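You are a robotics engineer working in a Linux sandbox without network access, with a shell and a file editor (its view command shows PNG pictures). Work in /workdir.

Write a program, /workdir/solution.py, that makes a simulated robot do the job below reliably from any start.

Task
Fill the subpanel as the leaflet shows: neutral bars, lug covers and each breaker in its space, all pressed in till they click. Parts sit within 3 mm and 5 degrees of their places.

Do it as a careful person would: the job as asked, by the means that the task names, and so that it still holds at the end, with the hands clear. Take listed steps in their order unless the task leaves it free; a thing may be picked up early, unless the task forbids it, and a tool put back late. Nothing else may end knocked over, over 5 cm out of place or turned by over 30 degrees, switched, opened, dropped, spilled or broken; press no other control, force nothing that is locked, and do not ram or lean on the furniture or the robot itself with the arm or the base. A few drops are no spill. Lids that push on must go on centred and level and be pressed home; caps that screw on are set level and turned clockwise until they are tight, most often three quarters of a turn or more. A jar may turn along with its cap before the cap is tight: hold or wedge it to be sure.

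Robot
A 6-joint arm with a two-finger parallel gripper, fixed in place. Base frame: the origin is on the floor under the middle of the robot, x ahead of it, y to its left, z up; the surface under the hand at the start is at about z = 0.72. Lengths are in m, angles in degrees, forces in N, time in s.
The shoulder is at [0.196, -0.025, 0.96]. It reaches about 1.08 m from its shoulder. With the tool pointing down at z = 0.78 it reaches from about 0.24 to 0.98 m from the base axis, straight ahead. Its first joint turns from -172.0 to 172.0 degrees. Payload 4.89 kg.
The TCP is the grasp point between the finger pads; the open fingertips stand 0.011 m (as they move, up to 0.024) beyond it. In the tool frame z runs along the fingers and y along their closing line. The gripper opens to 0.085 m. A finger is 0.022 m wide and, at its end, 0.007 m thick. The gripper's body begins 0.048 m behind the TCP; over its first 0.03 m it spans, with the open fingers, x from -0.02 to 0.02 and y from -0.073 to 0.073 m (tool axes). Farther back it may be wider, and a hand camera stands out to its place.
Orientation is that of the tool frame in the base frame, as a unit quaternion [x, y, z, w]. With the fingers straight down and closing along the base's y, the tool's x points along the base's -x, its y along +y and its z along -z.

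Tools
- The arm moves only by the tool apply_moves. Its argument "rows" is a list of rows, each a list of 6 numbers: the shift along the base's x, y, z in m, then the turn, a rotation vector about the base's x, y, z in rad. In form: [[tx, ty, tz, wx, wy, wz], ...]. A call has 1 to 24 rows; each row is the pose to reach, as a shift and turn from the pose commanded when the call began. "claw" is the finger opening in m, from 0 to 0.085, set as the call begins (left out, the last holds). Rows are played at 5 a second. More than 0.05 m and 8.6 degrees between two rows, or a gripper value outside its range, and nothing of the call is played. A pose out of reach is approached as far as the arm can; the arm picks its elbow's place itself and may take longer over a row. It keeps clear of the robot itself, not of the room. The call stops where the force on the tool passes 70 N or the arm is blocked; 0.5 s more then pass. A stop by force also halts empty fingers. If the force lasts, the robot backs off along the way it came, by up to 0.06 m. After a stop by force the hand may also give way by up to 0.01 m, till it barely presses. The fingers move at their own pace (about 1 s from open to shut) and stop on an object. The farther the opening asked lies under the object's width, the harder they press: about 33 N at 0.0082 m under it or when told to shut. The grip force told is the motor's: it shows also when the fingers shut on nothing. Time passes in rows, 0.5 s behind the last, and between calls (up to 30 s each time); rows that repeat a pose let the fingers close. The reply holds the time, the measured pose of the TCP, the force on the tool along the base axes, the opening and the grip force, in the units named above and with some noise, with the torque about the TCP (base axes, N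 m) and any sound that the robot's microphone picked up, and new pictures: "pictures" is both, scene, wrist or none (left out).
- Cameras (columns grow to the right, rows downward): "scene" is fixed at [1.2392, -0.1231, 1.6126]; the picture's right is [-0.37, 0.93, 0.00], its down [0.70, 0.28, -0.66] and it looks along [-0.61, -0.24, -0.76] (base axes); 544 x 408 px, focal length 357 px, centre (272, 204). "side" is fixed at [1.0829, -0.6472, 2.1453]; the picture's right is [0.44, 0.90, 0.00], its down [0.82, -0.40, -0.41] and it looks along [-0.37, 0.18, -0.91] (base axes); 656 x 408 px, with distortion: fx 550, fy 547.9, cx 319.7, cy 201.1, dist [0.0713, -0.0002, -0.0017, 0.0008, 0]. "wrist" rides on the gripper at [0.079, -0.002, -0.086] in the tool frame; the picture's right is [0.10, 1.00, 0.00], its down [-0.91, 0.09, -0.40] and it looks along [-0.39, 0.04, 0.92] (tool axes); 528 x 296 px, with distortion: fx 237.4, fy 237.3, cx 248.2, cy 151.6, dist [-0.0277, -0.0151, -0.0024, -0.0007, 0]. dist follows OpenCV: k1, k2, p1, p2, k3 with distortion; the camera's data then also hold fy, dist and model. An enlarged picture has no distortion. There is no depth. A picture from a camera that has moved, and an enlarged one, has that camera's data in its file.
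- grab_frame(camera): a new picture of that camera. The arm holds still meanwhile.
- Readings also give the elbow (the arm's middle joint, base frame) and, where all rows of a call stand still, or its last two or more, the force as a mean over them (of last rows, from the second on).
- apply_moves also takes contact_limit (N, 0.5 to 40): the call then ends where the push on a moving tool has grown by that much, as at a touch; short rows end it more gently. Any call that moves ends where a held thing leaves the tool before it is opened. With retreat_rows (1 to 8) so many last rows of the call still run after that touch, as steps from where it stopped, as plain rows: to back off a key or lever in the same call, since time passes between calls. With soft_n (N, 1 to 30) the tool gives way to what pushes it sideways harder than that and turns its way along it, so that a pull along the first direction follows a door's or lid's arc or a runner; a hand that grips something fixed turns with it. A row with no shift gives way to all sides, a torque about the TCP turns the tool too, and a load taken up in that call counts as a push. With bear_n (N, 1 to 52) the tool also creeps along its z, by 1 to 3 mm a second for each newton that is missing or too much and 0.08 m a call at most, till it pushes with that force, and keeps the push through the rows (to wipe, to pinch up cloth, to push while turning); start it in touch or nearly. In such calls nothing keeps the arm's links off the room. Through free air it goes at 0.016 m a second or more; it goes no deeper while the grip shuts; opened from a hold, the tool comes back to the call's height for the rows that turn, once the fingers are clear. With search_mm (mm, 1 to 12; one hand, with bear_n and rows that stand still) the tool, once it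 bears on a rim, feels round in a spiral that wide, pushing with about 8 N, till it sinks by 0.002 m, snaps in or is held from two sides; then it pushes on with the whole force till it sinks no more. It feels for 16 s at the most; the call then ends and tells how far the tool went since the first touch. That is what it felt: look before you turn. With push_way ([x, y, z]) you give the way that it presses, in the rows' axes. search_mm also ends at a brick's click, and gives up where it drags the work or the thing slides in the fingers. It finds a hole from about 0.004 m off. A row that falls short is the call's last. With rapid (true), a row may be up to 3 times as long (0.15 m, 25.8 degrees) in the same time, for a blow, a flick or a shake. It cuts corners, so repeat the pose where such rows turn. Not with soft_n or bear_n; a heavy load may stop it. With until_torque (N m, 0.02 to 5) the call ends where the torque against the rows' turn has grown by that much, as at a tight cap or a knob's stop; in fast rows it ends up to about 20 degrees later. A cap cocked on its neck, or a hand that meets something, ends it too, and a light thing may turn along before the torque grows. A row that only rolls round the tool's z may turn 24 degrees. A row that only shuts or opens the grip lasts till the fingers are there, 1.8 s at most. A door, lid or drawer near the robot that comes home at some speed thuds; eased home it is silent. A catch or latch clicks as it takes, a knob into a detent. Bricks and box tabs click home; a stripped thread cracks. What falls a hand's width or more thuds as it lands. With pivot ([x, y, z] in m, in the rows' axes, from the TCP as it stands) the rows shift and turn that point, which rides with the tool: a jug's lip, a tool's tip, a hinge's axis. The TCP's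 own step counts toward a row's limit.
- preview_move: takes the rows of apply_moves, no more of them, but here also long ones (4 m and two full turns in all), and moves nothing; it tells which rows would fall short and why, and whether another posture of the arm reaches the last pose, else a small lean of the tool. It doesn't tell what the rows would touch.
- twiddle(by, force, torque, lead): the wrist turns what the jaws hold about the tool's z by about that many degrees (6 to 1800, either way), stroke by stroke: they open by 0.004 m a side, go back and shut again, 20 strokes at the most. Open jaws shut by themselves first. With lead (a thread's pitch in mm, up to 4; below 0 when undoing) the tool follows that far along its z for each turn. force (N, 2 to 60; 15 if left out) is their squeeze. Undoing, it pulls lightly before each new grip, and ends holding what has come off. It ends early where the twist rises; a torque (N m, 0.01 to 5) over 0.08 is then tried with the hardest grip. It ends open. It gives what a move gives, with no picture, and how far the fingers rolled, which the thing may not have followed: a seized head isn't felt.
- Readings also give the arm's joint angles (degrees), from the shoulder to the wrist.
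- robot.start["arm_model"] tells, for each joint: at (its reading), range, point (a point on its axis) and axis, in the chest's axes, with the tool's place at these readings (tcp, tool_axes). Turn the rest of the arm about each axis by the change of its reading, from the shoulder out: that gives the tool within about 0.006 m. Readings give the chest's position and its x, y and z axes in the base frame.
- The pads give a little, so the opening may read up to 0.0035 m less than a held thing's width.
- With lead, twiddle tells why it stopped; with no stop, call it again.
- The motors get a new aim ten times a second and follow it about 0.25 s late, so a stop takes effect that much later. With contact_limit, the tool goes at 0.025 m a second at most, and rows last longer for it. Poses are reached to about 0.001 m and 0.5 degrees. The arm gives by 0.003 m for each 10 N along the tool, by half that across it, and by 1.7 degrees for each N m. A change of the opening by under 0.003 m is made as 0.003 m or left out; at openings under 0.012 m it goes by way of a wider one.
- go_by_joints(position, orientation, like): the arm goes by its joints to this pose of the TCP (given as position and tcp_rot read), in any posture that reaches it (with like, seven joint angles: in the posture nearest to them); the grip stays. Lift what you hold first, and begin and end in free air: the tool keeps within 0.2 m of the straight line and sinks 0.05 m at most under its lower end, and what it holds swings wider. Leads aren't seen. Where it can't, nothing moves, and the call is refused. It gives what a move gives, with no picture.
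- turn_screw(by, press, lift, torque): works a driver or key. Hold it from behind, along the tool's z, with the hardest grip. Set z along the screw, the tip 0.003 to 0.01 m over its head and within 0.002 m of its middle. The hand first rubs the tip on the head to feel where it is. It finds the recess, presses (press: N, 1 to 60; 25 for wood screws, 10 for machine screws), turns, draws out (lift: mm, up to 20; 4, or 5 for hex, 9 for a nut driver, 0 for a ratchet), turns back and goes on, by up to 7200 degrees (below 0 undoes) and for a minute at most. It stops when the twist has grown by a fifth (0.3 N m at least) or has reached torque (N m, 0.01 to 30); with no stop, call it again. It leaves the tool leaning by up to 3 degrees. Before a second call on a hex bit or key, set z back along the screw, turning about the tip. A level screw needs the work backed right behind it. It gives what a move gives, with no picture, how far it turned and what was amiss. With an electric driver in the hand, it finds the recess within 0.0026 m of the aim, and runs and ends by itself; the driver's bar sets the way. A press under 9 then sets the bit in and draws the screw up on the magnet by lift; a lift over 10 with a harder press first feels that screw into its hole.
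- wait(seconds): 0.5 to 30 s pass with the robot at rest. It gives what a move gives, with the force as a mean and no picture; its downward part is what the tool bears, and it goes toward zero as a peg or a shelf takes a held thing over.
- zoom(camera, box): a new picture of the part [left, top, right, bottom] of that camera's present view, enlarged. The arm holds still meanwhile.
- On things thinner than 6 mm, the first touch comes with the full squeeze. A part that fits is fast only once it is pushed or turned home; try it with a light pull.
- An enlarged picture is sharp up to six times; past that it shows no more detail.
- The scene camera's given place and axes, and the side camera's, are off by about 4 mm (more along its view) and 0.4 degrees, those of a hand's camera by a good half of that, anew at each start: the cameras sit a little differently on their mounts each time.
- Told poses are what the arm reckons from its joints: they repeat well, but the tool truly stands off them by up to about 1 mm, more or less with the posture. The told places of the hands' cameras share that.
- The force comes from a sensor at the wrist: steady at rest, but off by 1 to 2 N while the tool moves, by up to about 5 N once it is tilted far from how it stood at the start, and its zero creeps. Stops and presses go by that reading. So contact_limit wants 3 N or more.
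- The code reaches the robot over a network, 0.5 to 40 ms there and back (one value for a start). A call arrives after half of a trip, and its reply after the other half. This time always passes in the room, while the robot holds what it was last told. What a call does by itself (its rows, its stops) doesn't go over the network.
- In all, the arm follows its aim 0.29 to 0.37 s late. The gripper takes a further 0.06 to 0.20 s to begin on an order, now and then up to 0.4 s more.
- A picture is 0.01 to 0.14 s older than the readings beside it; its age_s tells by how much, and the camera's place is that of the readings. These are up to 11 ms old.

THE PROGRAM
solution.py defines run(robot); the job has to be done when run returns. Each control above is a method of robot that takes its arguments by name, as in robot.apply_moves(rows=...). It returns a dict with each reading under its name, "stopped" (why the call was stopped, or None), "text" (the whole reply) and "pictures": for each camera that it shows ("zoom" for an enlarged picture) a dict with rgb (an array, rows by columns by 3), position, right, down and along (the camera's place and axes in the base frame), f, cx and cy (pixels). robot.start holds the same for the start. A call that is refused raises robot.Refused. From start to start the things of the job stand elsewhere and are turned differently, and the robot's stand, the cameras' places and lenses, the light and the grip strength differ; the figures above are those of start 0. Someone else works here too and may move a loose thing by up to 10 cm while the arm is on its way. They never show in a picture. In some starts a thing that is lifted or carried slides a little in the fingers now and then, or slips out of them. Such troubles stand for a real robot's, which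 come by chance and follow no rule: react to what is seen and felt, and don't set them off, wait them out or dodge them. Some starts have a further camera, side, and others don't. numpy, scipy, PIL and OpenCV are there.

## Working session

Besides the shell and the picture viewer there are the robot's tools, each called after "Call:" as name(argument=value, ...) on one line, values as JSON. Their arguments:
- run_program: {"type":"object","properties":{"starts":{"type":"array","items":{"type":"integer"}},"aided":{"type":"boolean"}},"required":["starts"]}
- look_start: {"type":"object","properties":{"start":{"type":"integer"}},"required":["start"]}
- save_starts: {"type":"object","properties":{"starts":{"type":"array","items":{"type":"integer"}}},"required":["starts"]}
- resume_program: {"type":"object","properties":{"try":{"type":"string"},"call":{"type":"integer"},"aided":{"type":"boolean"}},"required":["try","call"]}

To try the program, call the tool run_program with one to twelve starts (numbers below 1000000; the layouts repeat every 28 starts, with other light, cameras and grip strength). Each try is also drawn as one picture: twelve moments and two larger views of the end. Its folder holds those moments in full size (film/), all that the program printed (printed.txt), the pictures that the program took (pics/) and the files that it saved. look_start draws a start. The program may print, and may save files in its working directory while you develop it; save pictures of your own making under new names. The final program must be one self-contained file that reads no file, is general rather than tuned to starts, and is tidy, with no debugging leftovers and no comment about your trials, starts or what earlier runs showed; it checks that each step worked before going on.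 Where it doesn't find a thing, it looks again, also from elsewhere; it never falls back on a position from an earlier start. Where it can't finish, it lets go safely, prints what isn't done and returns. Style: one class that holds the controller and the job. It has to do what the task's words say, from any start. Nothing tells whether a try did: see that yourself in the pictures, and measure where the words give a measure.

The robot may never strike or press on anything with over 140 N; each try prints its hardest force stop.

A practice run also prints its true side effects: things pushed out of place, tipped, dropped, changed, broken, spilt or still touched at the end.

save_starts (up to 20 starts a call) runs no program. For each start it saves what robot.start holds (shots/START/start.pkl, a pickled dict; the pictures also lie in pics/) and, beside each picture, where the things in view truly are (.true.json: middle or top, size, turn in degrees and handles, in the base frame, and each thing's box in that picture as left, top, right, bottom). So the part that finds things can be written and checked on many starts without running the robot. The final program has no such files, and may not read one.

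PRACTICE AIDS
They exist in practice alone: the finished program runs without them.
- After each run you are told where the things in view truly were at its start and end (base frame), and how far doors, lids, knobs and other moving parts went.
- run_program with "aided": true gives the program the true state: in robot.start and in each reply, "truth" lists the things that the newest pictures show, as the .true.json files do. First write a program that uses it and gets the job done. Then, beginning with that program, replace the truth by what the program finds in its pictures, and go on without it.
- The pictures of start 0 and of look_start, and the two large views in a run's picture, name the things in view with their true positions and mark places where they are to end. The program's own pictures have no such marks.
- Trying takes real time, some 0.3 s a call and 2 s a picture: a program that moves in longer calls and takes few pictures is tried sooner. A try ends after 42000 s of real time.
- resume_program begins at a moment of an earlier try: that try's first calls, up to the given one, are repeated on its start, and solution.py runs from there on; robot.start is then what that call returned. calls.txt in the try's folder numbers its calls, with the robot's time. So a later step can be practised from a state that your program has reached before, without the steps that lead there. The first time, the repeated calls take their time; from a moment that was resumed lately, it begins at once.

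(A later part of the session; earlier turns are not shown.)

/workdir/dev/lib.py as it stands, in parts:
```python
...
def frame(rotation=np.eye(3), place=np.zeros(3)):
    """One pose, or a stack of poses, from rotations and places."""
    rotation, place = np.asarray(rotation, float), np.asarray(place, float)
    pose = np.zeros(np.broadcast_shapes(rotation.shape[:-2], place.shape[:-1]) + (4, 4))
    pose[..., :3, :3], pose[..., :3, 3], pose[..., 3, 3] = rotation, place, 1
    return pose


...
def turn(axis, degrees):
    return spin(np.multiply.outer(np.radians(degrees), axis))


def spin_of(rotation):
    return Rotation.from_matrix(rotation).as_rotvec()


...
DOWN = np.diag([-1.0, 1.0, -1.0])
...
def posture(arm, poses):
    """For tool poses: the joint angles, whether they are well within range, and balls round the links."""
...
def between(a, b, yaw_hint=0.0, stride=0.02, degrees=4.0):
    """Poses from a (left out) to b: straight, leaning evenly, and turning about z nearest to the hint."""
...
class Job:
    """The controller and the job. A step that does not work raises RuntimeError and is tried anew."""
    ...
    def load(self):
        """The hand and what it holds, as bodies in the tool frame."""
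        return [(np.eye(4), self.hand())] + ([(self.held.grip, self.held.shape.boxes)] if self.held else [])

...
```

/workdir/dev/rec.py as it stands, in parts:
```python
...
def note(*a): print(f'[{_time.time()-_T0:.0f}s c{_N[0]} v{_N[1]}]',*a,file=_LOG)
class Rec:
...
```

```bash
cd /workdir && cat dev/5_arm.py dev/7_job.py
```

```text
# ---------------------------------------------------------------- arm, hand and room

DOWN = np.diag([-1.0, 1.0, -1.0])
OPEN = 85 * MM
TABLE = np.array([[-600, 600], [-208, 368]]) * MM
BOARD = np.array([[-450, 450], [-170, 170]])
LEAFLET = frame(turn(X, 60), [0, 177 * MM, 60 * MM])
LEAFLET_SHEET = np.array([[[-213, 213], [-5, 302], [-10, 2]]]) * MM
LEAFLET_STAND = np.array([[[-216, 216], [168, 350], [-15, 62]], [[-213, 213], [260, 340], [60, 200]]]) * MM


def make_arm(start):
    """The lengths of the arm's links, from the model that the robot tells."""
    model = start["arm_model"]
    point, axis = np.array(model["point"]), np.array(model["axis"])

    def apart(a, b):
        return length(np.cross(point[b] - point[a], axis[a]))

    return Record(origin=start["chest position"] + point[0], upper=apart(1, 3), fore=apart(3, 4),
                  aside=(point[5] - point[0]) @ axis[1], wrist=abs((point[6] - point[5]) @ axis[5]),
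                  hand=(model["tcp"] - point[5]) @ axis[6])


def posture(arm, poses):
    """For tool poses: the joint angles, whether they are well within range, and balls round the links."""
    hub = poses[:, :3, 3] - arm.hand * poses[:, :3, 2] - arm.origin
    radius = np.maximum(length(hub[:, :2]), 2 * arm.aside)
    pan = np.arctan2(hub[:, 1], hub[:, 0]) - np.arcsin(arm.aside / radius)
    plane = turn(Z, np.degrees(pan))
    out, left = plane[:, :, 0], plane[:, :, 1]
    local = np.swapaxes(plane, 1, 2) @ poses[:, :3, :3] @ DOWN
    pitch, lean = np.arctan2(local[:, 0, 2], local[:, 2, 2]), np.arcsin(np.clip(local[:, 1, 2], -1, 1))
    roll = np.arctan2(-local[:, 1, 0], local[:, 1, 1])
    neck = np.cos(pitch)[:, None] * out - np.sin(pitch)[:, None] * Z
    wrist = hub - arm.wrist * neck - arm.aside * left
    bend = np.arccos(np.clip((length(wrist) ** 2 - arm.upper ** 2 - arm.fore ** 2) / (2 * arm.upper * arm.fore), -1, 1))
    lift = (np.arctan2(np.sum(wrist * out, 1), wrist[:, 2])
            - np.arctan2(arm.fore * np.sin(bend), arm.upper + arm.fore * np.cos(bend)))
    elbow = arm.upper * (np.sin(lift)[:, None] * out + np.cos(lift)[:, None] * Z)
    angles = np.degrees(np.column_stack([pan, lift, bend, lift + bend - pitch, lean + np.pi / 2, roll]))
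    easy = ((angles > [-160, -30, 13, 20, 28, -171]) & (angles < [160, 85, 145, 178, 152, 171])).all(1)
    balls = [(share * elbow + aside * left, 0.066) for share in np.linspace(0.4, 1, 8) for aside in (0.1, 0.14, 0.18)]
    balls += [(elbow + aside * left, 0.064) for aside in (0, 0.04, 0.08)]
    balls += [(elbow + share * (wrist - elbow), 0.046) for share in np.arange(0.1, 1.01, 0.1)]
    balls += [(wrist + aside * left, 0.048) for aside in (-0.02, 0.045, 0.09, arm.aside)]
    balls += [(hub - back * neck, 0.048) for back in (0.05, 0.12)]
    balls += [(hub + ahead * poses[:, :3, 2], 0.046) for ahead in (-0.02, 0.02, 0.06)]
    return angles, easy, np.stack([ball for ball, _ in balls], 1) + arm.origin, np.array([r for _, r in balls])


def fingertip(opening):
    """How far the fingertips stand beyond the TCP at an opening."""
    return (np.sqrt(57.15 ** 2 - (opening / MM / 2 - 5.5) ** 2) - 32.95) * MM


def hand_boxes(camera, opening, closing=None):
    """Boxes round the hand in the tool frame, the two pads first, as it goes from one opening to another."""
    closing = opening if closing is None else closing
    inner, face = closing / MM / 2, opening / MM / 2
    tip, drawn = fingertip(closing) / MM, fingertip(opening) / MM
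    fingers = [((-11, 11), (inner, face + 7.3), (drawn - 37.5, tip)),
               ((-8, 8), (inner + 4, face + 14), (drawn - 20, tip - 8)),
               ((-9, 9), (inner + 4, face + 20), (drawn - 36, tip - 19)),
               ((-19.5, 19.5), (inner - 2, face + 31), (-48, tip - 37))]
    boxes = [(x, sorted(side * np.array(y)), z) for x, y, z in fingers for side in (-1, 1)]
    x, y, z = camera / MM
    boxes += [((-14, 14), (-58, 58), (-50, -34)), ((-20, 20), (-73, 73), (-100, -48)),
              ((-32, 32), (-32, 32), (-160, -72)), ((-54, 42), (-20, 20), (-160, -80)),
              ((-20, 20), (-47, 47), (-160, -90)), ((30, x), (-12, 12), (z - 32, z - 4)),
              ((x - 16, x + 26), (y - 17, y + 17), (z - 32, z + 6))]
    return np.array(boxes) * MM


def make_solids(bodies):
    """The boxes of bodies, given as pairs of a pose and boxes, in one table for the collision tests."""
    return Record(centres=np.vstack([apply(pose, boxes.mean(2)) for pose, boxes in bodies]),
                  halves=np.vstack([np.diff(boxes)[..., 0] / 2 for _, boxes in bodies]),
                  axes=np.vstack([np.tile(pose[:3, :3], (len(boxes), 1, 1)) for pose, boxes in bodies]))


def offsets_in(solids, points):
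    """Where points lie in each solid's own axes, from its middle."""
    axes = np.hstack(solids.axes)
    origin = np.einsum("ki,kij->kj", solids.centres, solids.axes)
    return (points @ axes).reshape(points.shape[:-1] + origin.shape) - origin


def nearby(solids, points, reach):
    """Those solids that come within reach of the points' bounding box."""
    extent = np.einsum("kij,kj->ki", abs(solids.axes), solids.halves) + reach
    points = points.reshape(-1, 3)
    keep = ((solids.centres + extent > points.min(0)) & (solids.centres - extent < points.max(0))).all(1)
    keep[0] = True
    return Record(centres=solids.centres[keep], halves=solids.halves[keep], axes=solids.axes[keep])


def ball_gaps(centres, radii, solids):
    solids = nearby(solids, centres, radii.max() + 0.03)
    beyond = np.maximum(abs(offsets_in(solids, centres)) - solids.halves, 0)
    return (length(beyond).min(2) - radii).min(1)


def box_gaps(poses, boxes, solids, enough=0.03):
    """For each pose, the least gap between the boxes that it carries and the solids."""
    if len(poses) > 200:
        return np.concatenate([box_gaps(poses[i:i + 200], boxes, solids, enough) for i in range(0, len(poses), 200)])
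    gaps = np.full(len(poses), enough)
    if not len(poses):
        return gaps
    halves, centres = np.diff(boxes)[..., 0] / 2, apply(poses, boxes.mean(2))
    solids = nearby(solids, centres, length(halves).max() + enough)
    offsets = offsets_in(solids, centres)
    close = length(np.maximum(abs(offsets) - solids.halves, 0)) - length(halves)[:, None] < enough
    n, m, k = np.nonzero(close)
    own = np.swapaxes(poses[n, :3, :3], 1, 2) @ solids.axes[k]
    axes = np.concatenate([np.broadcast_to(np.eye(3), own.shape), own] + [np.cross(own, e) for e in np.eye(3)], 1)
    sizes = length(axes)
    apart = (abs(axes @ offsets[n, m, k, :, None]) - abs(axes) @ solids.halves[k, :, None]
             - abs(axes @ np.swapaxes(own, 1, 2)) @ halves[m, :, None])[..., 0]
    np.minimum.at(gaps, n, np.where(sizes > 0.01, apart / np.maximum(sizes, 0.01), -1).max(1))
    return gaps


def between(a, b, yaw_hint=0.0, stride=0.02, degrees=4.0):
    """Poses from a (left out) to b: straight, leaning evenly, and turning about z nearest to the hint."""
    leans = [spin_of(swing(-Z, pose[:3, 2])) for pose in (a, b)]
    yaws = [np.degrees(spin_of(spin(-lean) @ pose[:3, :3] @ DOWN)[2]) for lean, pose in zip(leans, (a, b))]
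    yaw = yaw_hint + (yaws[1] - yaws[0] - yaw_hint + 180) % 360 - 180
    way, lean = b[:3, 3] - a[:3, 3], leans[1] - leans[0]
    count = 1 + int(max(length(way) / stride, (abs(yaw) + np.degrees(length(lean))) / degrees))
    share = np.arange(1, count + 1)[:, None] / count
    return frame(spin(leans[0] + share * lean) @ turn(Z, yaws[0] + share[:, 0] * yaw) @ DOWN, a[:3, 3] + share * way)


# ---------------------------------------------------------------- the job

class Job:
    """The controller and the job. A step that does not work raises RuntimeError and is tried anew."""

    def __init__(self, robot):
        self.robot, self.reading = robot, robot.start
        self.arm = make_arm(robot.start)
        self.cameras = {name: make_view(picture) for name, picture in robot.start["pictures"].items()}
        self.mounts = {name: np.eye(4) for name in self.cameras}
        self.bracket = inverse(self.tool) @ self.cameras["wrist"].pose
        self.panel, self.scale, self.shapes = None, 0.97, {}
        self.parts, self.held, self.sounds = [], None, []
        self.surveyed = False

    # ---- state

    @property
    def tool(self):
        return frame(Rotation.from_quat(self.reading["tcp_rot"]).as_matrix(), self.reading["position"])

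    def shape(self, kind):
        if (kind, self.scale) not in self.shapes:
            self.shapes[kind, self.scale] = make_shape(kind, self.scale)
        return self.shapes[kind, self.scale]

    def hand(self, opening=None, closing=None):
        opening = min(self.reading["width"], OPEN) if opening is None else opening
        return hand_boxes(self.bracket[:3, 3], opening, closing)

    def furniture(self):
        floor = -BOARD_THICKNESS * self.scale * MM
        ground = np.array([[*TABLE, (floor - 0.05, floor)], [*BOARD * self.scale * MM, (floor, 0)]])
        return [(self.panel, ground), (self.panel, LEAFLET_STAND), (self.panel @ LEAFLET, LEAFLET_SHEET)]

    def loose_bodies(self, but=None):
        return [(part.pose, part.shape.boxes) for part in self.parts
                if part is not but and part is not self.held and part.pose is not None]

    def bodies(self, but=None):
        return self.furniture() + [(self.panel, self.shape("panel").boxes)] + self.loose_bodies(but)

    def solids(self, but=None):
        unseen = [] if self.surveyed else [(self.panel, np.array([[*TABLE, (0, 0.08)]]))]
        return make_solids(self.bodies(but) + unseen)

    # ---- moving

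    def command(self, rows, **options):
        """Plays rows; raises if they ended early for any other reason than a touch that was asked for."""
        self.reading = self.robot.apply_moves(rows=np.asarray(rows, float).tolist(), **options)
        text, stopped = self.reading["text"], self.reading["stopped"]
        for line in text.splitlines():
            if line.startswith("heard"):
                self.sounds += re.findall(r"snap|click|pop|thud", line)
        touched = bool(stopped) and "as much as was asked" in stopped
        if stopped and not touched:
            raise RuntimeError(stopped)
        if "out of reach" in text:
            raise RuntimeError("a pose was out of reach")
        return touched

    def follow(self, poses, **options):
        """Goes through poses, which lie a row apart at the most; tells whether a touch ended the way."""
        for first in range(0, len(poses), 23):
            tool, part = self.tool, poses[first:first + 23]
            rows = np.hstack([part[:, :3, 3] - tool[:3, 3], spin_of(part[:, :3, :3] @ tool[:3, :3].T)])
            if self.command(np.vstack([rows, rows[-1]]), **options):
                return True
        return False

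    def slide(self, goal, stride=0.015, **options):
        return self.follow(between(self.tool, goal, stride=stride), **options)

    def set_claw(self, opening):
        self.command(np.zeros((3, 6)), claw=float(np.clip(opening, 0, OPEN)))

    def arm_fits(self, poses, solids):
        _, fits, balls, radii = posture(self.arm, poses)
        for first in range(0, len(poses), 200):
            some = first + np.flatnonzero(fits[first:first + 200])
            if len(some):
                fits[some] = ball_gaps(balls[some], radii, solids) > 0.01
        return fits

    def load(self):
        """The hand and what it holds, as bodies in the tool frame."""
        return [(np.eye(4), self.hand())] + ([(self.held.grip, self.held.shape.boxes)] if self.held else [])

    def route(self, start, goal, load, solids):
        """The lowest way found from one pose to another that keeps clear of everything, or None."""
        def gaps(poses):
            return np.min([box_gaps(poses @ pose, boxes, solids) for pose, boxes in load], 0)

        ends = np.stack([start, goal])
        angles, end_gaps = posture(self.arm, ends)[0], gaps(ends)
        straight = between(start, goal, np.diff(angles[:, 0] - angles[:, 5])[0])
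        places = apply(inverse(self.panel), ends[:, :3, 3])
        for rise, bow in itertools.product((None, 0, 0.02, 0.04, 0.07, 0.1, 0.14, 0.2), (None, 0.0, 0.06, -0.06)):
            keys = [start, goal]
            if rise is not None:
                height = ends[:, 2, 3].max() + rise
                keys[1:1] = [shift((height - pose[2, 3]) * Z) @ pose for pose in ends]
                if bow is not None:
                    thirds = straight[[len(straight) // 8, -1 - len(straight) // 8], :3, :3]
                    ahead = apply(self.panel, [[x, bow, height - self.panel[2, 3]] for x in places[:, 0]])
                    keys[2:2] = [frame(swing(third[:, 2], -Z) @ third, at) for third, at in zip(thirds, ahead)]
            elif bow is not None:
                continue
            for index in range(1, len(keys) - 1):
                inward = unit((self.arm.origin - keys[index][:3, 3]) * [1, 1, 0])
                pulled = shift(np.outer(np.arange(0, 0.13, 0.01), inward)) @ keys[index]
                keys[index] = pulled[self.arm_fits(pulled, solids).argmax()]
            angles = posture(self.arm, np.stack(keys))[0]
            hints = np.diff(angles[:, 0] - angles[:, 5])
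            path = np.concatenate([between(a, b, hint) for a, b, hint in zip(keys, keys[1:], hints)])
            from_ends = length(path[:, None, :3, 3] - ends[:, :3, 3])
            needed = np.minimum(0.02, (end_gaps - 0.003 + 0.15 * np.maximum(from_ends - 0.05, 0)).min(1))
            rolls = posture(self.arm, np.concatenate([start[None], path]))[0][:, 5]
            leaving = (from_ends[:, 0] < 0.03) & (angle_between(path, start) < 6)
            if (abs(np.diff(rolls)).max() < 30 and (self.arm_fits(path, solids) | leaving).all()
                    and (gaps(path) >= needed).all()):
                return path
        return None

    def travel(self, goal):
        path = self.route(self.tool, goal, self.load(), self.solids())
        if path is None:
            raise RuntimeError("there is no clear way")
        self.follow(np.concatenate([path[:-2][:1], path[:-2][1::2], path[-2:]]))

    # ---- looking

    def zoom(self, camera, box):
        picture = self.robot.zoom(camera=camera, box=[int(round(edge)) for edge in box])["pictures"]["zoom"]
        view = make_view(picture, camera)
        view.pose = view.pose @ self.mounts[camera]
        view.blinds = [(self.tool, self.hand()[:-2] + [-MM, MM])]
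        if camera != "wrist":
            _, _, balls, radii = posture(self.arm, self.tool[None])
            view.blinds.append((np.eye(4), balls[0, :, :, None] + radii[:, None, None] * [-1, 1]))
        return view

    def pictures(self, camera, points, grain=None):
        """Enlarged pictures that cover the points: one, or as many as give pixels of about that size."""
        whole = self.cameras[camera]
        if camera == "wrist":
            whole.pose = self.tool @ self.bracket
        pixels = np.clip(project(whole, points), 0, whole.extent)
        low, high = pixels.min(0), pixels.max(0)
        counts = np.ones(2, int)
        if grain is not None:
            tile = whole.extent * grain * pixels_per_metre(whole, points.mean(0))
            counts = np.maximum(np.ceil((high - low) / tile - 0.2).astype(int), 1)
        size = whole.extent * np.clip(((high - low) / whole.extent / (0.95 * counts + 0.05)).max(), 1 / 6, 1)
        starts = [np.linspace(a, b - s, n) if n > 1 else [(a + b - s) / 2] for a, b, s, n in zip(low, high, size, counts)]
        starts = np.clip(list(itertools.product(*starts)), 0, whole.extent - size)
        return [self.zoom(camera, np.r_[start, start + size]) for start in starts]

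    def face(self, target, way, distance, wide=None):
        """Brings the hand's camera to look at a point from about that way and distance.

        wide is a direction that the picture's long side should follow.
        """
        side = unit(np.cross(way, X + 0.1 * Y))
        aside = np.array([(0, 0)] + list(itertools.product((7, 14, 22, 32), range(0, 360, 45))))
        ways = spin(np.radians(aside[:, :1]) * (turn(way, aside[:, 1]) @ side)) @ way
        sight = unit(self.bracket[:3, 2] + 0.7 * Z)
        rolls = turn(sight, np.arange(0, 360, 15.0))
        turns = np.stack([swing(DOWN @ sight, -each) @ DOWN @ rolls for each in ways])
        ranges = np.array([1, 0.85, 0.7, 1.2, 1.5])[:, None, None]
        eyes = target + distance * ranges[..., None] * ways[:, None]
        poses = frame(turns, eyes - turns @ self.bracket[:3, 3])
        costs = (aside[:, :1] + 40 * abs(np.log(ranges)) + 20 * (1 + poses[..., 2, 2])).ravel()
        poses = poses.reshape(-1, 4, 4)
        angles, easy, _, _ = posture(self.arm, poses)
        costs += 0.04 * abs(angles[:, 5] - posture(self.arm, self.tool[None])[0][0, 5])
        if wide is not None:
            costs += 15 * (1 - (poses[:, :3, 1] @ wide) ** 2)
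        poses, solids = poses[easy][np.argsort(costs[easy])], self.solids()
        for first in range(0, len(poses), 100):
            some = poses[first:first + 100]
            clear = self.arm_fits(some, solids) & (box_gaps(some, self.hand(), solids) > 0.028)
            for pose in some[clear][:3]:
                if self.route(self.tool, pose, self.load(), solids) is not None:
                    return self.travel(pose)
        raise RuntimeError("there is no place to look from")

    def look_over(self, middle, half, slope, distance, grain=None):
        """Pictures of a box in the panel's frame, seen from above with that slope."""
        way = self.panel[:3, :3] @ unit(np.r_[slope, 1.0])
        wide = None if half[0] == half[1] else self.panel[:3, int(half[1] > half[0])]
        self.face(apply(self.panel, middle), way, distance, wide)
        return self.pictures("wrist", apply(self.panel, middle + corners(np.outer(half, [-1, 1]))), grain)

    # ---- finding the panel

    def sight_panel(self):
        """Finds the panel roughly in the fixed cameras' pictures."""
        shape, found = self.shape("panel"), []
        for name, whole in self.cameras.items():
            if name != "wrist":
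                view = self.zoom(name, np.r_[0, 0, whole.extent])
                eye, ahead = view.pose[:3, 3], view.pose[:3, 2]
                _, pose = find_panel(view, shape, eye + ahead * (BOARD_HEIGHT - eye[2]) / ahead[2], 0.4)
                view, = self.pictures(name, apply(pose, 1.25 * corners(shape.bounds)))
                found.append(find_panel(view, shape, pose[:3, 3], 0.08))
        merit, self.panel = max(found, key=lambda match: match[0])
        if merit < 0.08:
            raise RuntimeError("the panel is not in sight")

    def measure_panel(self):
        """Fits the panel's pose and size, and the errors of the cameras, to views from several sides."""
        views = []
        for slope, wide in (((0, 0.1), 0), ((-0.4, -0.1), 1), ((0.1, 0.25), 0), ((0.4, -0.1), 1)):
            bounds = self.shape("panel").bounds
            self.face(self.panel[:3, 3], self.panel[:3, :3] @ unit(np.r_[slope, 1.0]), 0.36, self.panel[:3, wide])
            if not views:
                view, = self.pictures("wrist", apply(self.panel, 1.15 * corners(bounds)))
                self.panel = max((find_panel(view, make_shape("panel", scale), self.panel[:3, 3], 0.08)
                                  for scale in (0.92, 0.96, 1.0, 1.04)), key=lambda match: match[0])[1]
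            views += self.pictures("wrist", apply(self.panel, 0.9 * corners(bounds)), 0.7 * MM)
        fits = []
        for scale in (0.91, 0.94, 0.97, 1.0, 1.03):
            shape, pose = make_shape("panel", scale), self.panel
            for blur in (5 * MM, 2.5 * MM):
                merit = edge_merit(shape, pose, views, blur, most=250)
                pose = climb(merit, pose, pose[:3, 3], blur * np.array([1, 1, 2, 0, 0, 3]), 5, 100)
            fits.append((merit(pose[None])[0], scale, pose))
        _, scale, pose = max(fits, key=lambda fit: fit[0])
        pose, scale, mount = adjust(pose, scale, views, (4, 4, 3, 3, 2, 2, 1.5, 1.5, 1, 1), self.mounts["wrist"])
        if edge_support(make_shape("panel", scale), pose, views)[0] < 0.4:
            raise RuntimeError("the panel does not fit its pictures")
        self.panel, self.scale, self.mounts["wrist"] = pose, scale, mount
        return views

    def align_camera(self, name):
        """Fits a fixed camera's error to its pictures of the measured panel."""
        shape, pose = self.shape("panel"), self.panel
        views = self.pictures(name, apply(pose, corners(shape.bounds)), 0.8 * MM)
        for blur in (6 * MM, 3 * MM, 1.5 * MM):
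            pose = climb(edge_merit(shape, pose, views, blur, most=400), pose, pose[:3, 3],
                         blur * np.array([1.5, 1.5, 0, 0, 0, 1.5]), 5)
        change = inverse(views[0].pose) @ self.panel @ inverse(pose) @ views[0].pose
        for view in views:
            view.pose = view.pose @ change
        self.mounts[name] = adjust(self.panel, self.scale, views, (3, 2, 2, 1.5, 1), self.mounts[name] @ change, False)[2]
        return views
```

```bash
cd /workdir && cat dev/build.py dev/rec.py dev/x_survey.py tools/truth.py tools/mont.py
```

```text
"""build.py [dev|final|lib] [extra files]"""
import sys,glob
mode=sys.argv[1]
src=''.join(open(f).read() for f in sorted(glob.glob('/workdir/dev/[1-9]*_*.py')))
open('/workdir/dev/lib.py','w').write(src)
if mode=='dev': src+='\n\n'+open('/workdir/dev/rec.py').read()+''.join('\n'+open(f).read() for f in sys.argv[2:])
if mode!='lib': open('/workdir/solution.py','w').write(src)
# ======== dev recorder ========
import pickle as _pk, time as _time, traceback as _tb
np.set_printoptions(precision=2,suppress=True,linewidth=200)
_LOG=open('log.txt','w',buffering=1); _T0=_time.time(); _V=open('views.pkl','wb'); _N=[0,0]
def note(*a): print(f'[{_time.time()-_T0:.0f}s c{_N[0]} v{_N[1]}]',*a,file=_LOG)
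class Rec:
    def __init__(s,r): s.r=r; s.start=r.start; s.Refused=r.Refused; s.spent=0
    def __getattr__(s,n):
        def f(**k):
            t=_time.time(); _N[0]+=1
            r=getattr(s.r,n)(**k); s.spent+=_time.time()-t
            if n=='apply_moves':
                x=[l for l in r['text'].split('\n') if l.split(':')[0] not in('t','position','tcp_rot','force','mean force','moment','width','grip_force','joint angles','elbow','chest position','chest axes',"joints allow a turn about the tool's z of")]
                if x: note('   !',[l[:150] if 'as was asked' not in l else 'touch' for l in x],r['force'])
            return r
        return f
_zoom=Job.zoom
def _z(self,camera,box):
    v=_zoom(self,camera,box); v.index=_N[1]; _N[1]+=1
    _pk.dump(dict(png=cv2.imencode('.png',v.rgb.astype(np.uint8))[1],told=v.pose@inverse(self.mounts[camera]),camera=camera,f=v.f,centre=v.centre,blinds=v.blinds,tool=self.tool,width=self.reading['width'],call=_N[0],tag=getattr(self,'tag','')),_V); _V.flush()
    return v
Job.zoom=_z
def dump_state(j,name='state.pkl'):
    _pk.dump(dict(start=j.robot.start,**{k:v for k,v in vars(j).items() if k not in('robot','cameras','shapes')}),open(name,'wb'))
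def run(robot):
    j=Job(Rec(robot))
    try:
        note('ik',posture(j.arm,j.tool[None])[0],robot.start['joint angles'],j.bracket[:3,3]*1000,j.bracket[:3,2])
        j.sight_panel(); note('coarse',j.panel[:3,3]*1000)
        j.tag='panel'; V=j.measure_panel(); m=j.mounts['wrist']
        note('panel',j.panel[:3,3]*1000,np.degrees(spin_of(j.panel[:3,:3]))[2],j.scale,m[:3,3]*1000,np.degrees(spin_of(m[:3,:3])),edge_support(j.shape('panel'),j.panel,V))
        j.tag='leaflet'; F=j.panel@LEAFLET; pts=apply(F,corners([[.095,.205],[.025,.105],[0,0]]))
        j.face(pts.mean(0),unit(F[:3,2]+1.2*Z),.24,j.panel[:3,0]); j.pictures('wrist',pts)
        for side in(1,-1):
            for y in(-.07,.19):
                for slope in((0,0),(-.35*side,.15),(.15*side,.4)):
                    j.tag=f'survey {side} {y}'
                    V=j.look_over(np.array([side*.4,y,.01]),[.2,.15,0],slope,.38,.7*MM)
                    e=apply(inverse(j.panel),V[0].pose[:3,3])-[side*.4,y,0]
                    note(j.tag,slope,e[:2]/e[2],e[2],len(V),posture(j.arm,j.tool[None])[0][0]-np.delete(j.reading['joint angles'],2))
            for c in j.cameras:
                if c!='wrist':
                    if side==1: j.tag='panel'; V=j.align_camera(c); note(c,edge_support(j.shape('panel'),j.panel,V))
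                    else: j.tag='leaflet'; j.pictures(c,pts)
                    j.tag='fixed'; j.pictures(c,apply(j.panel,corners([[-side*.2,-side*.58],[-.21,.3],[0,0]])),.8*MM)
        for x in(-.11,.11):
            for slope in((-.3,-.1),(.3,-.1)):
                j.tag='front'; V=j.look_over(np.array([x,-.165,.01]),[.14,.06,0],slope,.28,.7*MM)
                e=apply(inverse(j.panel),V[0].pose[:3,3])-[x,-.165,0]; note(j.tag,e[:2]/e[2],e[2],len(V))
    except Exception: note(_tb.format_exc()); print('failed')
    note('done',j.robot.spent); dump_state(j)
import json,numpy as np
def truth(s):
    T={}
    for c in ['side','scene','wrist']:
        try: th=json.load(open(f'/workdir/shots/{s}/pics/000_{c}.true.json'))['things']
        except FileNotFoundError: continue
        for t in th: T[(t['name'],tuple(t['centre']))]=dict(t,kind={'neutral':'bar','yellow':'cover'}.get(t['name'].split()[0],t['name'].split()[0]))
    return list(T.values())
import sys,cv2,numpy as np
def mont(ims,cols,scale=1.0):
    h=max(i.shape[0] for i in ims); w=max(i.shape[1] for i in ims)
    out=[]
    for i in ims:
        c=np.zeros((h,w,3),np.uint8); c[:i.shape[0],:i.shape[1]]=i; out.append(c)
    while len(out)%cols: out.append(np.zeros((h,w,3),np.uint8))
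    M=np.vstack([np.hstack(out[i:i+cols]) for i in range(0,len(out),cols)])
    if scale!=1: M=cv2.resize(M,None,fx=scale,fy=scale,interpolation=cv2.INTER_AREA if scale<1 else cv2.INTER_CUBIC)
    return M
if __name__=='__main__':
    out=sys.argv[1]; cols=int(sys.argv[2]); sc=float(sys.argv[3])
    import os
    g=float(os.environ.get('G',1))
    M=mont([cv2.imread(f) for f in sys.argv[4:]],cols,sc)
    if g!=1: M=(255*(M/255.)**g).astype(np.uint8)
    cv2.imwrite(out,M)
```

```bash
cd /workdir && cat runs/007_start16/log.txt; cat runs/007_start8/log.txt; ls runs/007_start16 runs/007_start16/film; tail -8 runs/007_start16/calls.txt | cut -c1-400
```

```text
[0s c0 v0] ik [[-95.26  17.47  84.59 102.06  90.   -95.26]] [-95.3, 17.4, 0.0, 84.6, 102.1, 90.0, -95.3] [ 80.8   2.1 -81.5] [-0.43  0.01  0.9 ]
[16s c4 v4] coarse [ 550.9  -541.09  735.  ]
[41s c21 v17] panel [ 559.17 -522.29  722.8 ] 40.23995926626433 0.9123725207358134 [ 0.26 -2.67  1.13] [-0.12 -0.24 -0.17] (np.float64(0.5260617010311757), 8166)
[48s c30 v24] survey 1 -0.07 (0, 0) [ 0. -0.] 0.3884203417695158 6 [ 0.01  0.   -0.01  0.12  0.04  0.03]
[52s c35 v28] survey 1 -0.07 (-0.35, 0.15) [-0.34  0.15] 0.3637617763556713 4 [ 0.04  0.09 -0.16 -0.1  -0.01 -0.03]
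[54s c40 v32] survey 1 -0.07 (0.15, 0.4) [0.15 0.4 ] 0.3568775677745688 4 [-0.03  0.03 -0.14 -0.08  0.03 -0.02]
[56s c45 v36] survey 1 0.19 (0, 0) [0. 0.] 0.3890169742389753 4 [ 0.02  0.06 -0.12  0.01  0.09  0.11]
[58s c50 v40] survey 1 0.19 (-0.35, 0.15) [-0.34  0.15] 0.3632464290044728 4 [-0.03  0.05 -0.05  0.03 -0.06 -0.07]
[61s c55 v44] survey 1 0.19 (0.15, 0.4) [0.15 0.39] 0.3573107896662684 4 [-0.06  0.   -0.06 -0.11 -0.06 -0.  ]
[62s c56 v45] scene (np.float64(0.6483450425563128), 2122)
[65s c62 v51] side (np.float64(0.5765045066630593), 2502)
[71s c70 v57] survey -1 -0.07 (0, 0) [-0. -0.] 0.3890152365383197 2 [-0.03 -0.01 -0.01  0.06  0.06  0.08]
[72s c73 v59] survey -1 -0.07 (0.35, 0.15) [0.34 0.14] 0.3651570927914003 2 [ 0.06  0.08 -0.02 -0.08  0.15 -0.04]
[74s c76 v61] survey -1 -0.07 (-0.15, 0.4) [-0.15  0.38] 0.3581899998181597 2 [ 0.02  0.05 -0.08  0.06  0.05 -0.04]
[76s c79 v63] survey -1 0.19 (0, 0) [-0.   -0.01] 0.38810864529429145 2 [ 0.01 -0.02  0.05  0.05  0.04  0.  ]
[79s c84 v67] survey -1 0.19 (0.35, 0.15) [0.34 0.14] 0.36473844303172775 4 [ 0.02  0.07 -0.06 -0.03 -0.04 -0.02]
[80s c85 v67]    ! ["out of reach, approached as far as the arm can: row 4 (row 4: the arm would meet the robot's body; short by 0.009 m and 3.0 degrees)"] [1.2, 0.1, -0.8]
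[80s c85 v67] Traceback (most recent call last):
  File "solution.py", line 914, in run
    V=j.look_over(np.array([side*.4,y,.01]),[.2,.15,0],slope,.38,.7*MM)
  File "solution.py", line 818, in look_over
    self.face(apply(self.panel, middle), way, distance, wide)
    ~~~~~~~~~^^^^^^^^^^^^^^^^^^^^^^^^^^^^^^^^^^^^^^^^^^^^^^^^
  File "solution.py", line 811, in face
    return self.travel(pose)
           ~~~~~~~~~~~^^^^^^
  File "solution.py", line 755, in travel
    self.follow(np.concatenate([path[:-2][:1], path[:-2][1::2], path[-2:]]))
    ~~~~~~~~~~~^^^^^^^^^^^^^^^^^^^^^^^^^^^^^^^^^^^^^^^^^^^^^^^^^^^^^^^^^^^^^
  File "solution.py", line 693, in follow
    if self.command(np.vstack([rows, rows[-1]]), **options):
       ~~~~~~~~~~~~^^^^^^^^^^^^^^^^^^^^^^^^^^^^^^^^^^^^^^^^
  File "solution.py", line 685, in command
    raise RuntimeError("a pose was out of reach")
RuntimeError: a pose was out of reach

[80s c85 v67] done 57.885183334350586
[0s c0 v0] ik [[-67.9    8.79 100.29 109.08  90.   -68.02]] [-67.9, 8.8, 0.0, 100.3, 109.1, 90.0, -68.0] [ 80.3   -0.84 -86.2 ] [-0.36 -0.06  0.93]
[16s c4 v4] coarse [ 581.78 -327.88  735.  ]
[40s c21 v17] panel [ 582.59 -328.4   739.92] 50.43925867257825 0.9316779909008719 [0.28 1.03 0.34] [-0.26  0.11  0.06] (np.float64(0.7382228798140071), 8539)
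[47s c30 v24] survey 1 -0.07 (0, 0) [-0.  0.] 0.3895942007396336 6 [-0.04 -0.04  0.04  0.06  0.02 -0.01]
[51s c33 v26] survey 1 -0.07 (-0.35, 0.15) [-0.34  0.14] 0.36474381918676424 2 [ 0.02 -0.02 -0.04 -0.04  0.02 -0.01]
[53s c38 v30] survey 1 -0.07 (0.15, 0.4) [0.15 0.39] 0.3606002872706151 4 [ 0.08 -0.02 -0.   -0.03  0.12  0.12]
[55s c41 v32] survey 1 0.19 (0, 0) [-0. -0.] 0.39009063369140873 2 [-0.05 -0.02  0.05 -0.04  0.03 -0.07]
[56s c44 v34] survey 1 0.19 (-0.35, 0.15) [-0.34  0.14] 0.3652420260846754 2 [ 0.03 -0.07  0.02 -0.03 -0.02 -0.04]
[59s c49 v38] survey 1 0.19 (0.15, 0.4) [0.15 0.39] 0.3593101861921 4 [-0.03 -0.07  0.11  0.1   0.04 -0.01]
[60s c50 v39] scene (np.float64(0.6226501285386513), 1972)
[62s c55 v44] side (np.float64(0.7054875924630518), 2158)
[68s c63 v50] survey -1 -0.07 (0, 0) [-0.  0.] 0.3901838418998189 4 [-0.04 -0.   -0.05 -0.2   0.03 -0.14]
[69s c66 v52] survey -1 -0.07 (0.35, 0.15) [0.34 0.15] 0.3652172946109806 2 [0.04 0.04 0.09 0.06 0.04 0.05]
[71s c69 v54] survey -1 -0.07 (-0.15, 0.4) [-0.14  0.39] 0.35937658977589737 2 [-0.08 -0.02 -0.01  0.01 -0.02 -0.06]
[73s c72 v56] survey -1 0.19 (0, 0) [-0.  0.] 0.38908541858917056 2 [-0.   -0.07 -0.01 -0.02 -0.02 -0.07]
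[77s c76 v58] survey -1 0.19 (0.35, 0.15) [0.34 0.14] 0.36558940004437557 2 [-0.01 -0.01  0.01 -0.04  0.01  0.01]
[80s c81 v62] survey -1 0.19 (-0.15, 0.4) [-0.15  0.38] 0.35953523013029454 4 [-0.02 -0.    0.02 -0.06  0.   -0.02]
[85s c89 v69] front [-0.28 -0.09] 0.27717963523917666 1
[87s c91 v70] front [ 0.29 -0.09] 0.27768475461268904 1
[89s c93 v71] front [-0.29 -0.09] 0.2770061214679629 1
[90s c95 v72] front [ 0.29 -0.09] 0.27626429601652536 1
[90s c95 v72] done 68.44632339477539
runs/007_start16:
calls.txt
film
film.png
log.txt
pics
printed.txt
solution.py
state.pkl
views.pkl

runs/007_start16/film:
00_0s.png
01_5s.png
02_14s.png
03_21s.png
04_28s.png
05_38s.png
06_46s.png
07_53s.png
08_63s.png
09_68s.png
10_75s.png
11_75s.png
78 70.6 s zoom
79 70.6 s zoom
80 73.0 s apply_moves
81 73.0 s zoom
82 73.0 s zoom
83 73.0 s zoom
84 73.1 s zoom
85 74.6 s apply_moves
```

View /workdir/start0/pics/000_scene.png

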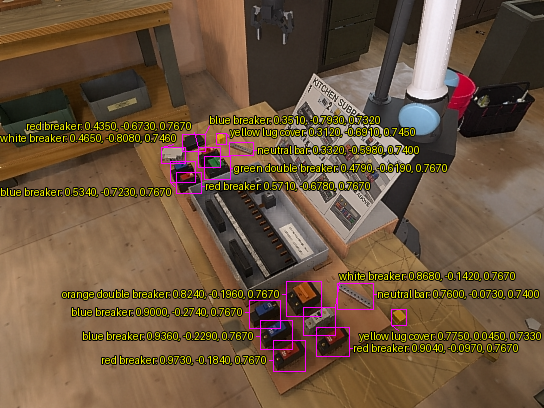

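```bash
cd /workdir && python3 -c "
import cv2
for f in ['11_75s','10_75s']:
    print(cv2.imread('runs/007_start16/film/%s.png'%f).shape)
print(cv2.imread('runs/007_start16/film.png').shape)
"; python3 - <<'E'
import pickle,sys
sys.path.insert(0,'/workdir/dev')
from lib import *
s=pickle.load(open('/workdir/runs/007_start16/state.pkl','rb'))
print(s['reading']['text'])
print(s['start']['arm_model'])
print(s['arm'])
E
```

```text
(400, 640, 3)
(400, 640, 3)
(1000, 1280, 3)
t: 74.6
position: [0.082, -0.5313, 0.9885]
tcp_rot: [0.95, -0.215, 0.157, 0.164]
force: [1.2, 0.1, -0.8]
moment: [-0.07, 0.11, -0.01]
width: 0.0852
grip_force: 0.1
joint angles: [-112.0, -1.2, 0.0, 123.2, 138.7, 69.3, 96.6]
elbow: [0.0701, 0.005, 1.3851]
out of reach, approached as far as the arm can: row 4 (row 4: the arm would meet the robot's body; short by 0.009 m and 3.0 degrees)
joints allow a turn about the tool's z of: [70.0, -270.0]
chest position: [-0.0001, 0.0002, 0.96]
chest axes: [[1.0, 0.0, 0.0], [0.0, 1.0, 0.0], [0.0, 0.0, 1.0]]
{'at': [-95.32, 17.44, 0.0, 84.65, 102.11, 89.97, -95.3], 'range': [[-170.0, 170.0], [-95.0, 112.0], [0.0, 0.0], [2.0, 164.0], [-66.0, 273.0], [-170.0, 170.0], [-175.0, 175.0]], 'point': [[0.06, 0.0, 0.0], [0.1974, -0.0128, 0.0], [0.1974, -0.0128, 0.0], [0.0552, -0.1275, 0.4055], [0.0196, -0.5091, 0.3234], [0.1461, -0.5209, 0.3234], [0.1369, -0.6205, 0.2234]], 'axis': [[0.0, 0.0, 1.0], [0.9957, -0.0927, 0.0], [0.0, 0.0, 0.0], [0.9957, -0.0927, 0.0], [-0.9957, 0.0927, 0.0], [0.0927, 0.9957, -0.0004], [0.0004, -0.0005, -1.0]], 'slides': [False, False, False, False, False, False, False], 'tcp': [0.1369, -0.6206, 0.0814], 'tool_axes': [[-1.0, 0.0004, -0.0004], [0.0004, 1.0, -0.0005], [0.0004, -0.0005, -1.0]]}
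namespace(origin=array([5.99e-02, 2.00e-04, 9.60e-01]), upper=np.float64(0.425041263313761), fore=np.float64(0.3919542504520233), aside=np.float64(0.1340172), wrist=np.float64(0.09998456000000003), hand=np.float64(0.24204617000000003))
```

View /workdir/runs/007_start16/film.png

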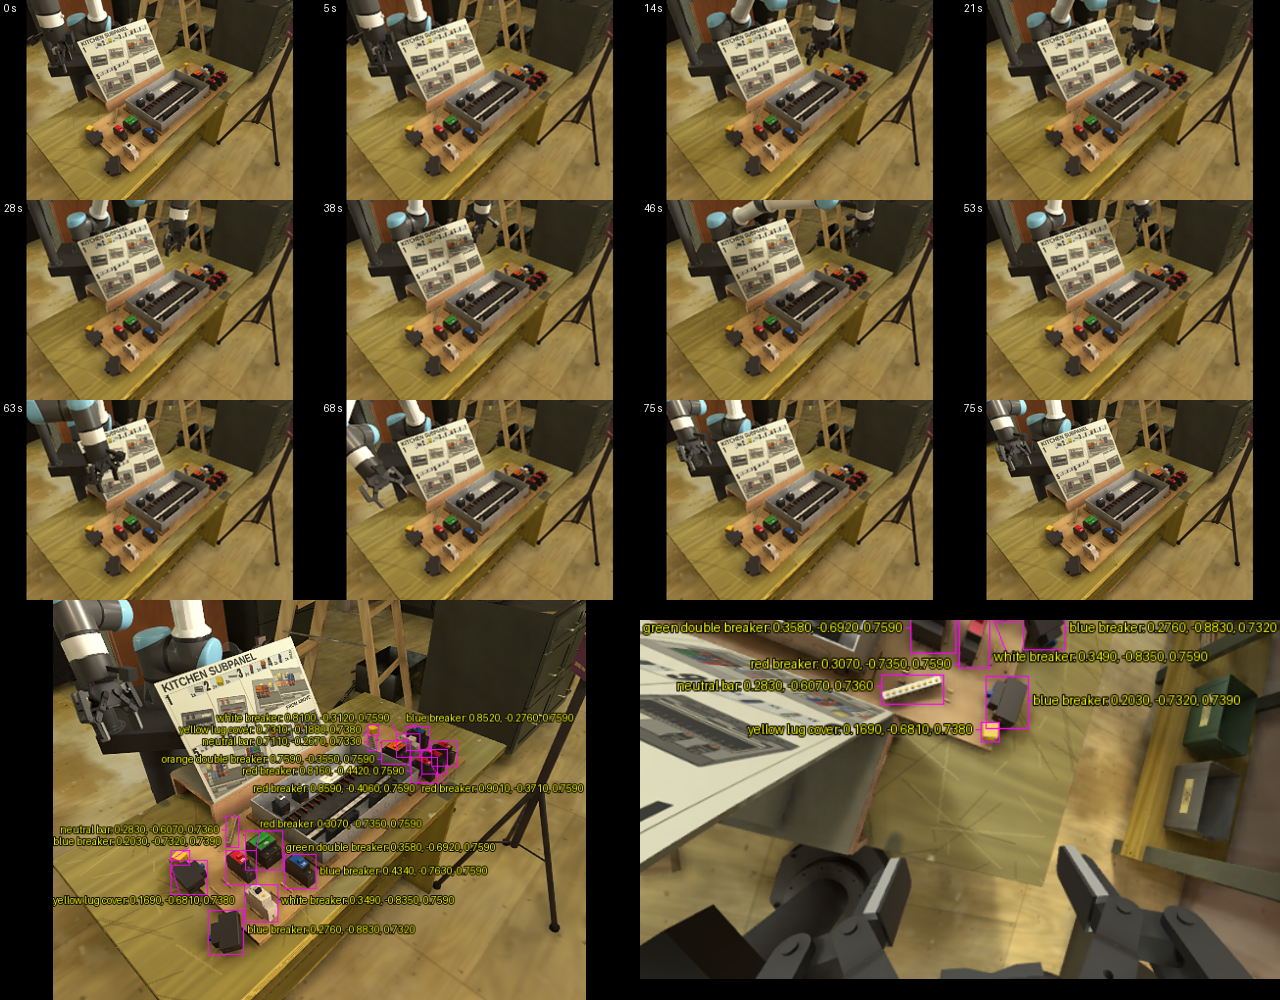

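```bash
cd /workdir && cat > dev/x_probe.py <<'E'
def run(robot):
    j=Job(Rec(robot)); rng=np.random.default_rng(0); out=[]
    tool=j.tool
    n=0
    while n<700:
        pan=np.radians(rng.uniform(-135,-70) if n%3 else rng.uniform(-70,40)); r=rng.uniform(.45,.95)
        p=np.array([.06+r*np.cos(pan),r*np.sin(pan),rng.uniform(.73,1.15)])
        R=turn(turn(Z,rng.uniform(0,360))@X,rng.uniform(0,65))@turn(Z,rng.uniform(0,360))@DOWN
        P=frame(R,p); a,easy,_,_=posture(j.arm,P[None])
        if not easy[0]: continue
        a0=posture(j.arm,tool[None])[0]
        path=between(tool,P,(a[0,0]-a[0,5])-(a0[0,0]-a0[0,5]),stride=.25,degrees=45)
        rows=np.hstack([path[:,:3,3]-tool[:3,3],spin_of(path[:,:3,:3]@tool[:3,:3].T)])
        try: t=robot.preview_move(rows=rows.tolist())
        except robot.Refused as e: t=dict(text='REF '+str(e))
        if n==0: note(t)
        out.append((path,t['text'])); n+=1
    _pk.dump((j.arm,out),open('probe.pkl','wb')); note('done')
E
python3 dev/build.py dev dev/x_probe.py
```

```text
(no output)
```

Call:
run_program(starts=[16])

```text
start 16: the program ran to its end; ended at 14 s after 700 calls; force stops 0; side effects: none; picture: runs/008_start16/film.png
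truly, at the start (base frame, m): neutral bar middle [0.283, -0.607, 0.736], turned 80.0 degrees; neutral bar middle [0.711, -0.267, 0.733], turned 84.0 degrees; yellow lug cover middle [0.169, -0.681, 0.738], turned -33.0 degrees; yellow lug cover middle [0.731, -0.188, 0.738], turned -65.0 degrees; orange double breaker middle [0.759, -0.355, 0.759], turned 40.0 degrees; red breaker middle [0.901, -0.371, 0.759], turned 40.0 degrees; red breaker middle [0.816, -0.442, 0.759], turned 40.0 degrees; white breaker middle [0.349, -0.835, 0.759], turned -140.0 degrees; blue breaker middle [0.276, -0.883, 0.732], turned -140.0 degrees; blue breaker middle [0.203, -0.732, 0.739], turned -140.0 degrees; red breaker middle [0.859, -0.406, 0.759], turned -140.0 degrees; blue breaker middle [0.852, -0.276, 0.759], turned -140.0 degrees; white breaker middle [0.81, -0.312, 0.759], turned -140.0 degrees; red breaker middle [0.307, -0.735, 0.759], turned 40.0 degrees; blue breaker middle [0.434, -0.763, 0.759], turned 40.0 degrees; green double breaker middle [0.358, -0.692, 0.759], turned 40.0 degrees
truly, at the end (base frame, m): neutral bar middle [0.283, -0.607, 0.736], turned 80.0 degrees; neutral bar middle [0.711, -0.267, 0.733], turned 84.0 degrees; yellow lug cover middle [0.169, -0.681, 0.738], turned -33.0 degrees; yellow lug cover middle [0.731, -0.188, 0.738], turned -65.0 degrees; orange double breaker middle [0.759, -0.355, 0.759], turned 40.0 degrees; red breaker middle [0.901, -0.371, 0.759], turned 40.0 degrees; red breaker middle [0.816, -0.442, 0.759], turned 40.0 degrees; white breaker middle [0.349, -0.835, 0.759], turned -140.0 degrees; blue breaker middle [0.276, -0.883, 0.732], turned -140.0 degrees; blue breaker middle [0.203, -0.732, 0.739], turned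 -140.0 degrees; red breaker middle [0.859, -0.406, 0.759], turned -140.0 degrees; blue breaker middle [0.852, -0.276, 0.759], turned -140.0 degrees; white breaker middle [0.81, -0.312, 0.759], turned -140.0 degrees; red breaker middle [0.307, -0.735, 0.759], turned 40.0 degrees; blue breaker middle [0.434, -0.763, 0.759], turned 40.0 degrees; green double breaker middle [0.358, -0.692, 0.759], turned 40.0 degrees
```

```bash
cd /workdir && cat runs/008_start16/log.txt | cut -c1-600; python3 - <<'E'
import pickle,sys,re,collections
sys.path.insert(0,'/workdir/dev')
from lib import *
np.set_printoptions(precision=1,suppress=True,linewidth=200)
arm,out=pickle.load(open('/workdir/runs/008_start16/probe.pkl','rb'))
C=collections.Counter(re.sub(r'[-\d.]+','#',t)[:230] for _,t in out)
for k,v in C.most_common(12): print(v,repr(k))
E
```

```text
[0s c0 v0] {'stopped': None, 'text': 'every row is in reach', 'every row is in reach': '', 'pictures': {}}
[102s c0 v0] done
386 'every row is in reach'
39 'would fall short: row # (row #: joint # at its end (# is at the shoulder); short by # m and # degrees; another posture of the arm reaches the last pose)'
34 'would fall short: row #, # (row #: joint # at its end (# is at the shoulder); short by # m and # degrees; another posture of the arm reaches the last pose)'
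31 "would fall short: row #, # (row #: the arm would meet the robot's body; short by # m and # degrees; no clear posture reaches the last pose from here; it does with the tool turned by [#, #, #] degrees about the base axes)"
21 "would fall short: row # (row #: the arm would meet the robot's body; short by # m and # degrees; no clear posture reaches the last pose from here; it does with the tool turned by [#, #, #] degrees about the base axes)"
18 "would fall short: row #, #, # (row #: the arm would meet the robot's body; short by # m and # degrees; no clear posture reaches the last pose from here; it does with the tool turned by [#, #, #] degrees about the base axes)"
18 "would fall short: row #, # (row #: the arm would meet the robot's body; short by # m and # degrees; no clear posture reaches the last pose from here)"
17 "would fall short: row #, #, #, # (row #: the arm would meet the robot's body; short by # m and # degrees; no clear posture reaches the last pose from here; it does with the tool turned by [#, #, #] degrees about the base axes)"
16 "would fall short: row # (row #: the arm would meet the robot's body; short by # m and # degrees; no clear posture reaches the last pose from here)"
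15 "would fall short: row #, #, #, #, # (row #: the arm would meet the robot's body; short by # m and # degrees; another posture of the arm reaches the last pose)"
14 "would fall short: row #, #, # (row #: the arm would meet the robot's body; short by # m and # degrees; no clear posture reaches the last pose from here)"
13 "would fall short: row #, #, #, # (row #: the arm would meet the robot's body; short by # m and # degrees; another posture of the arm reaches the last pose)"
```

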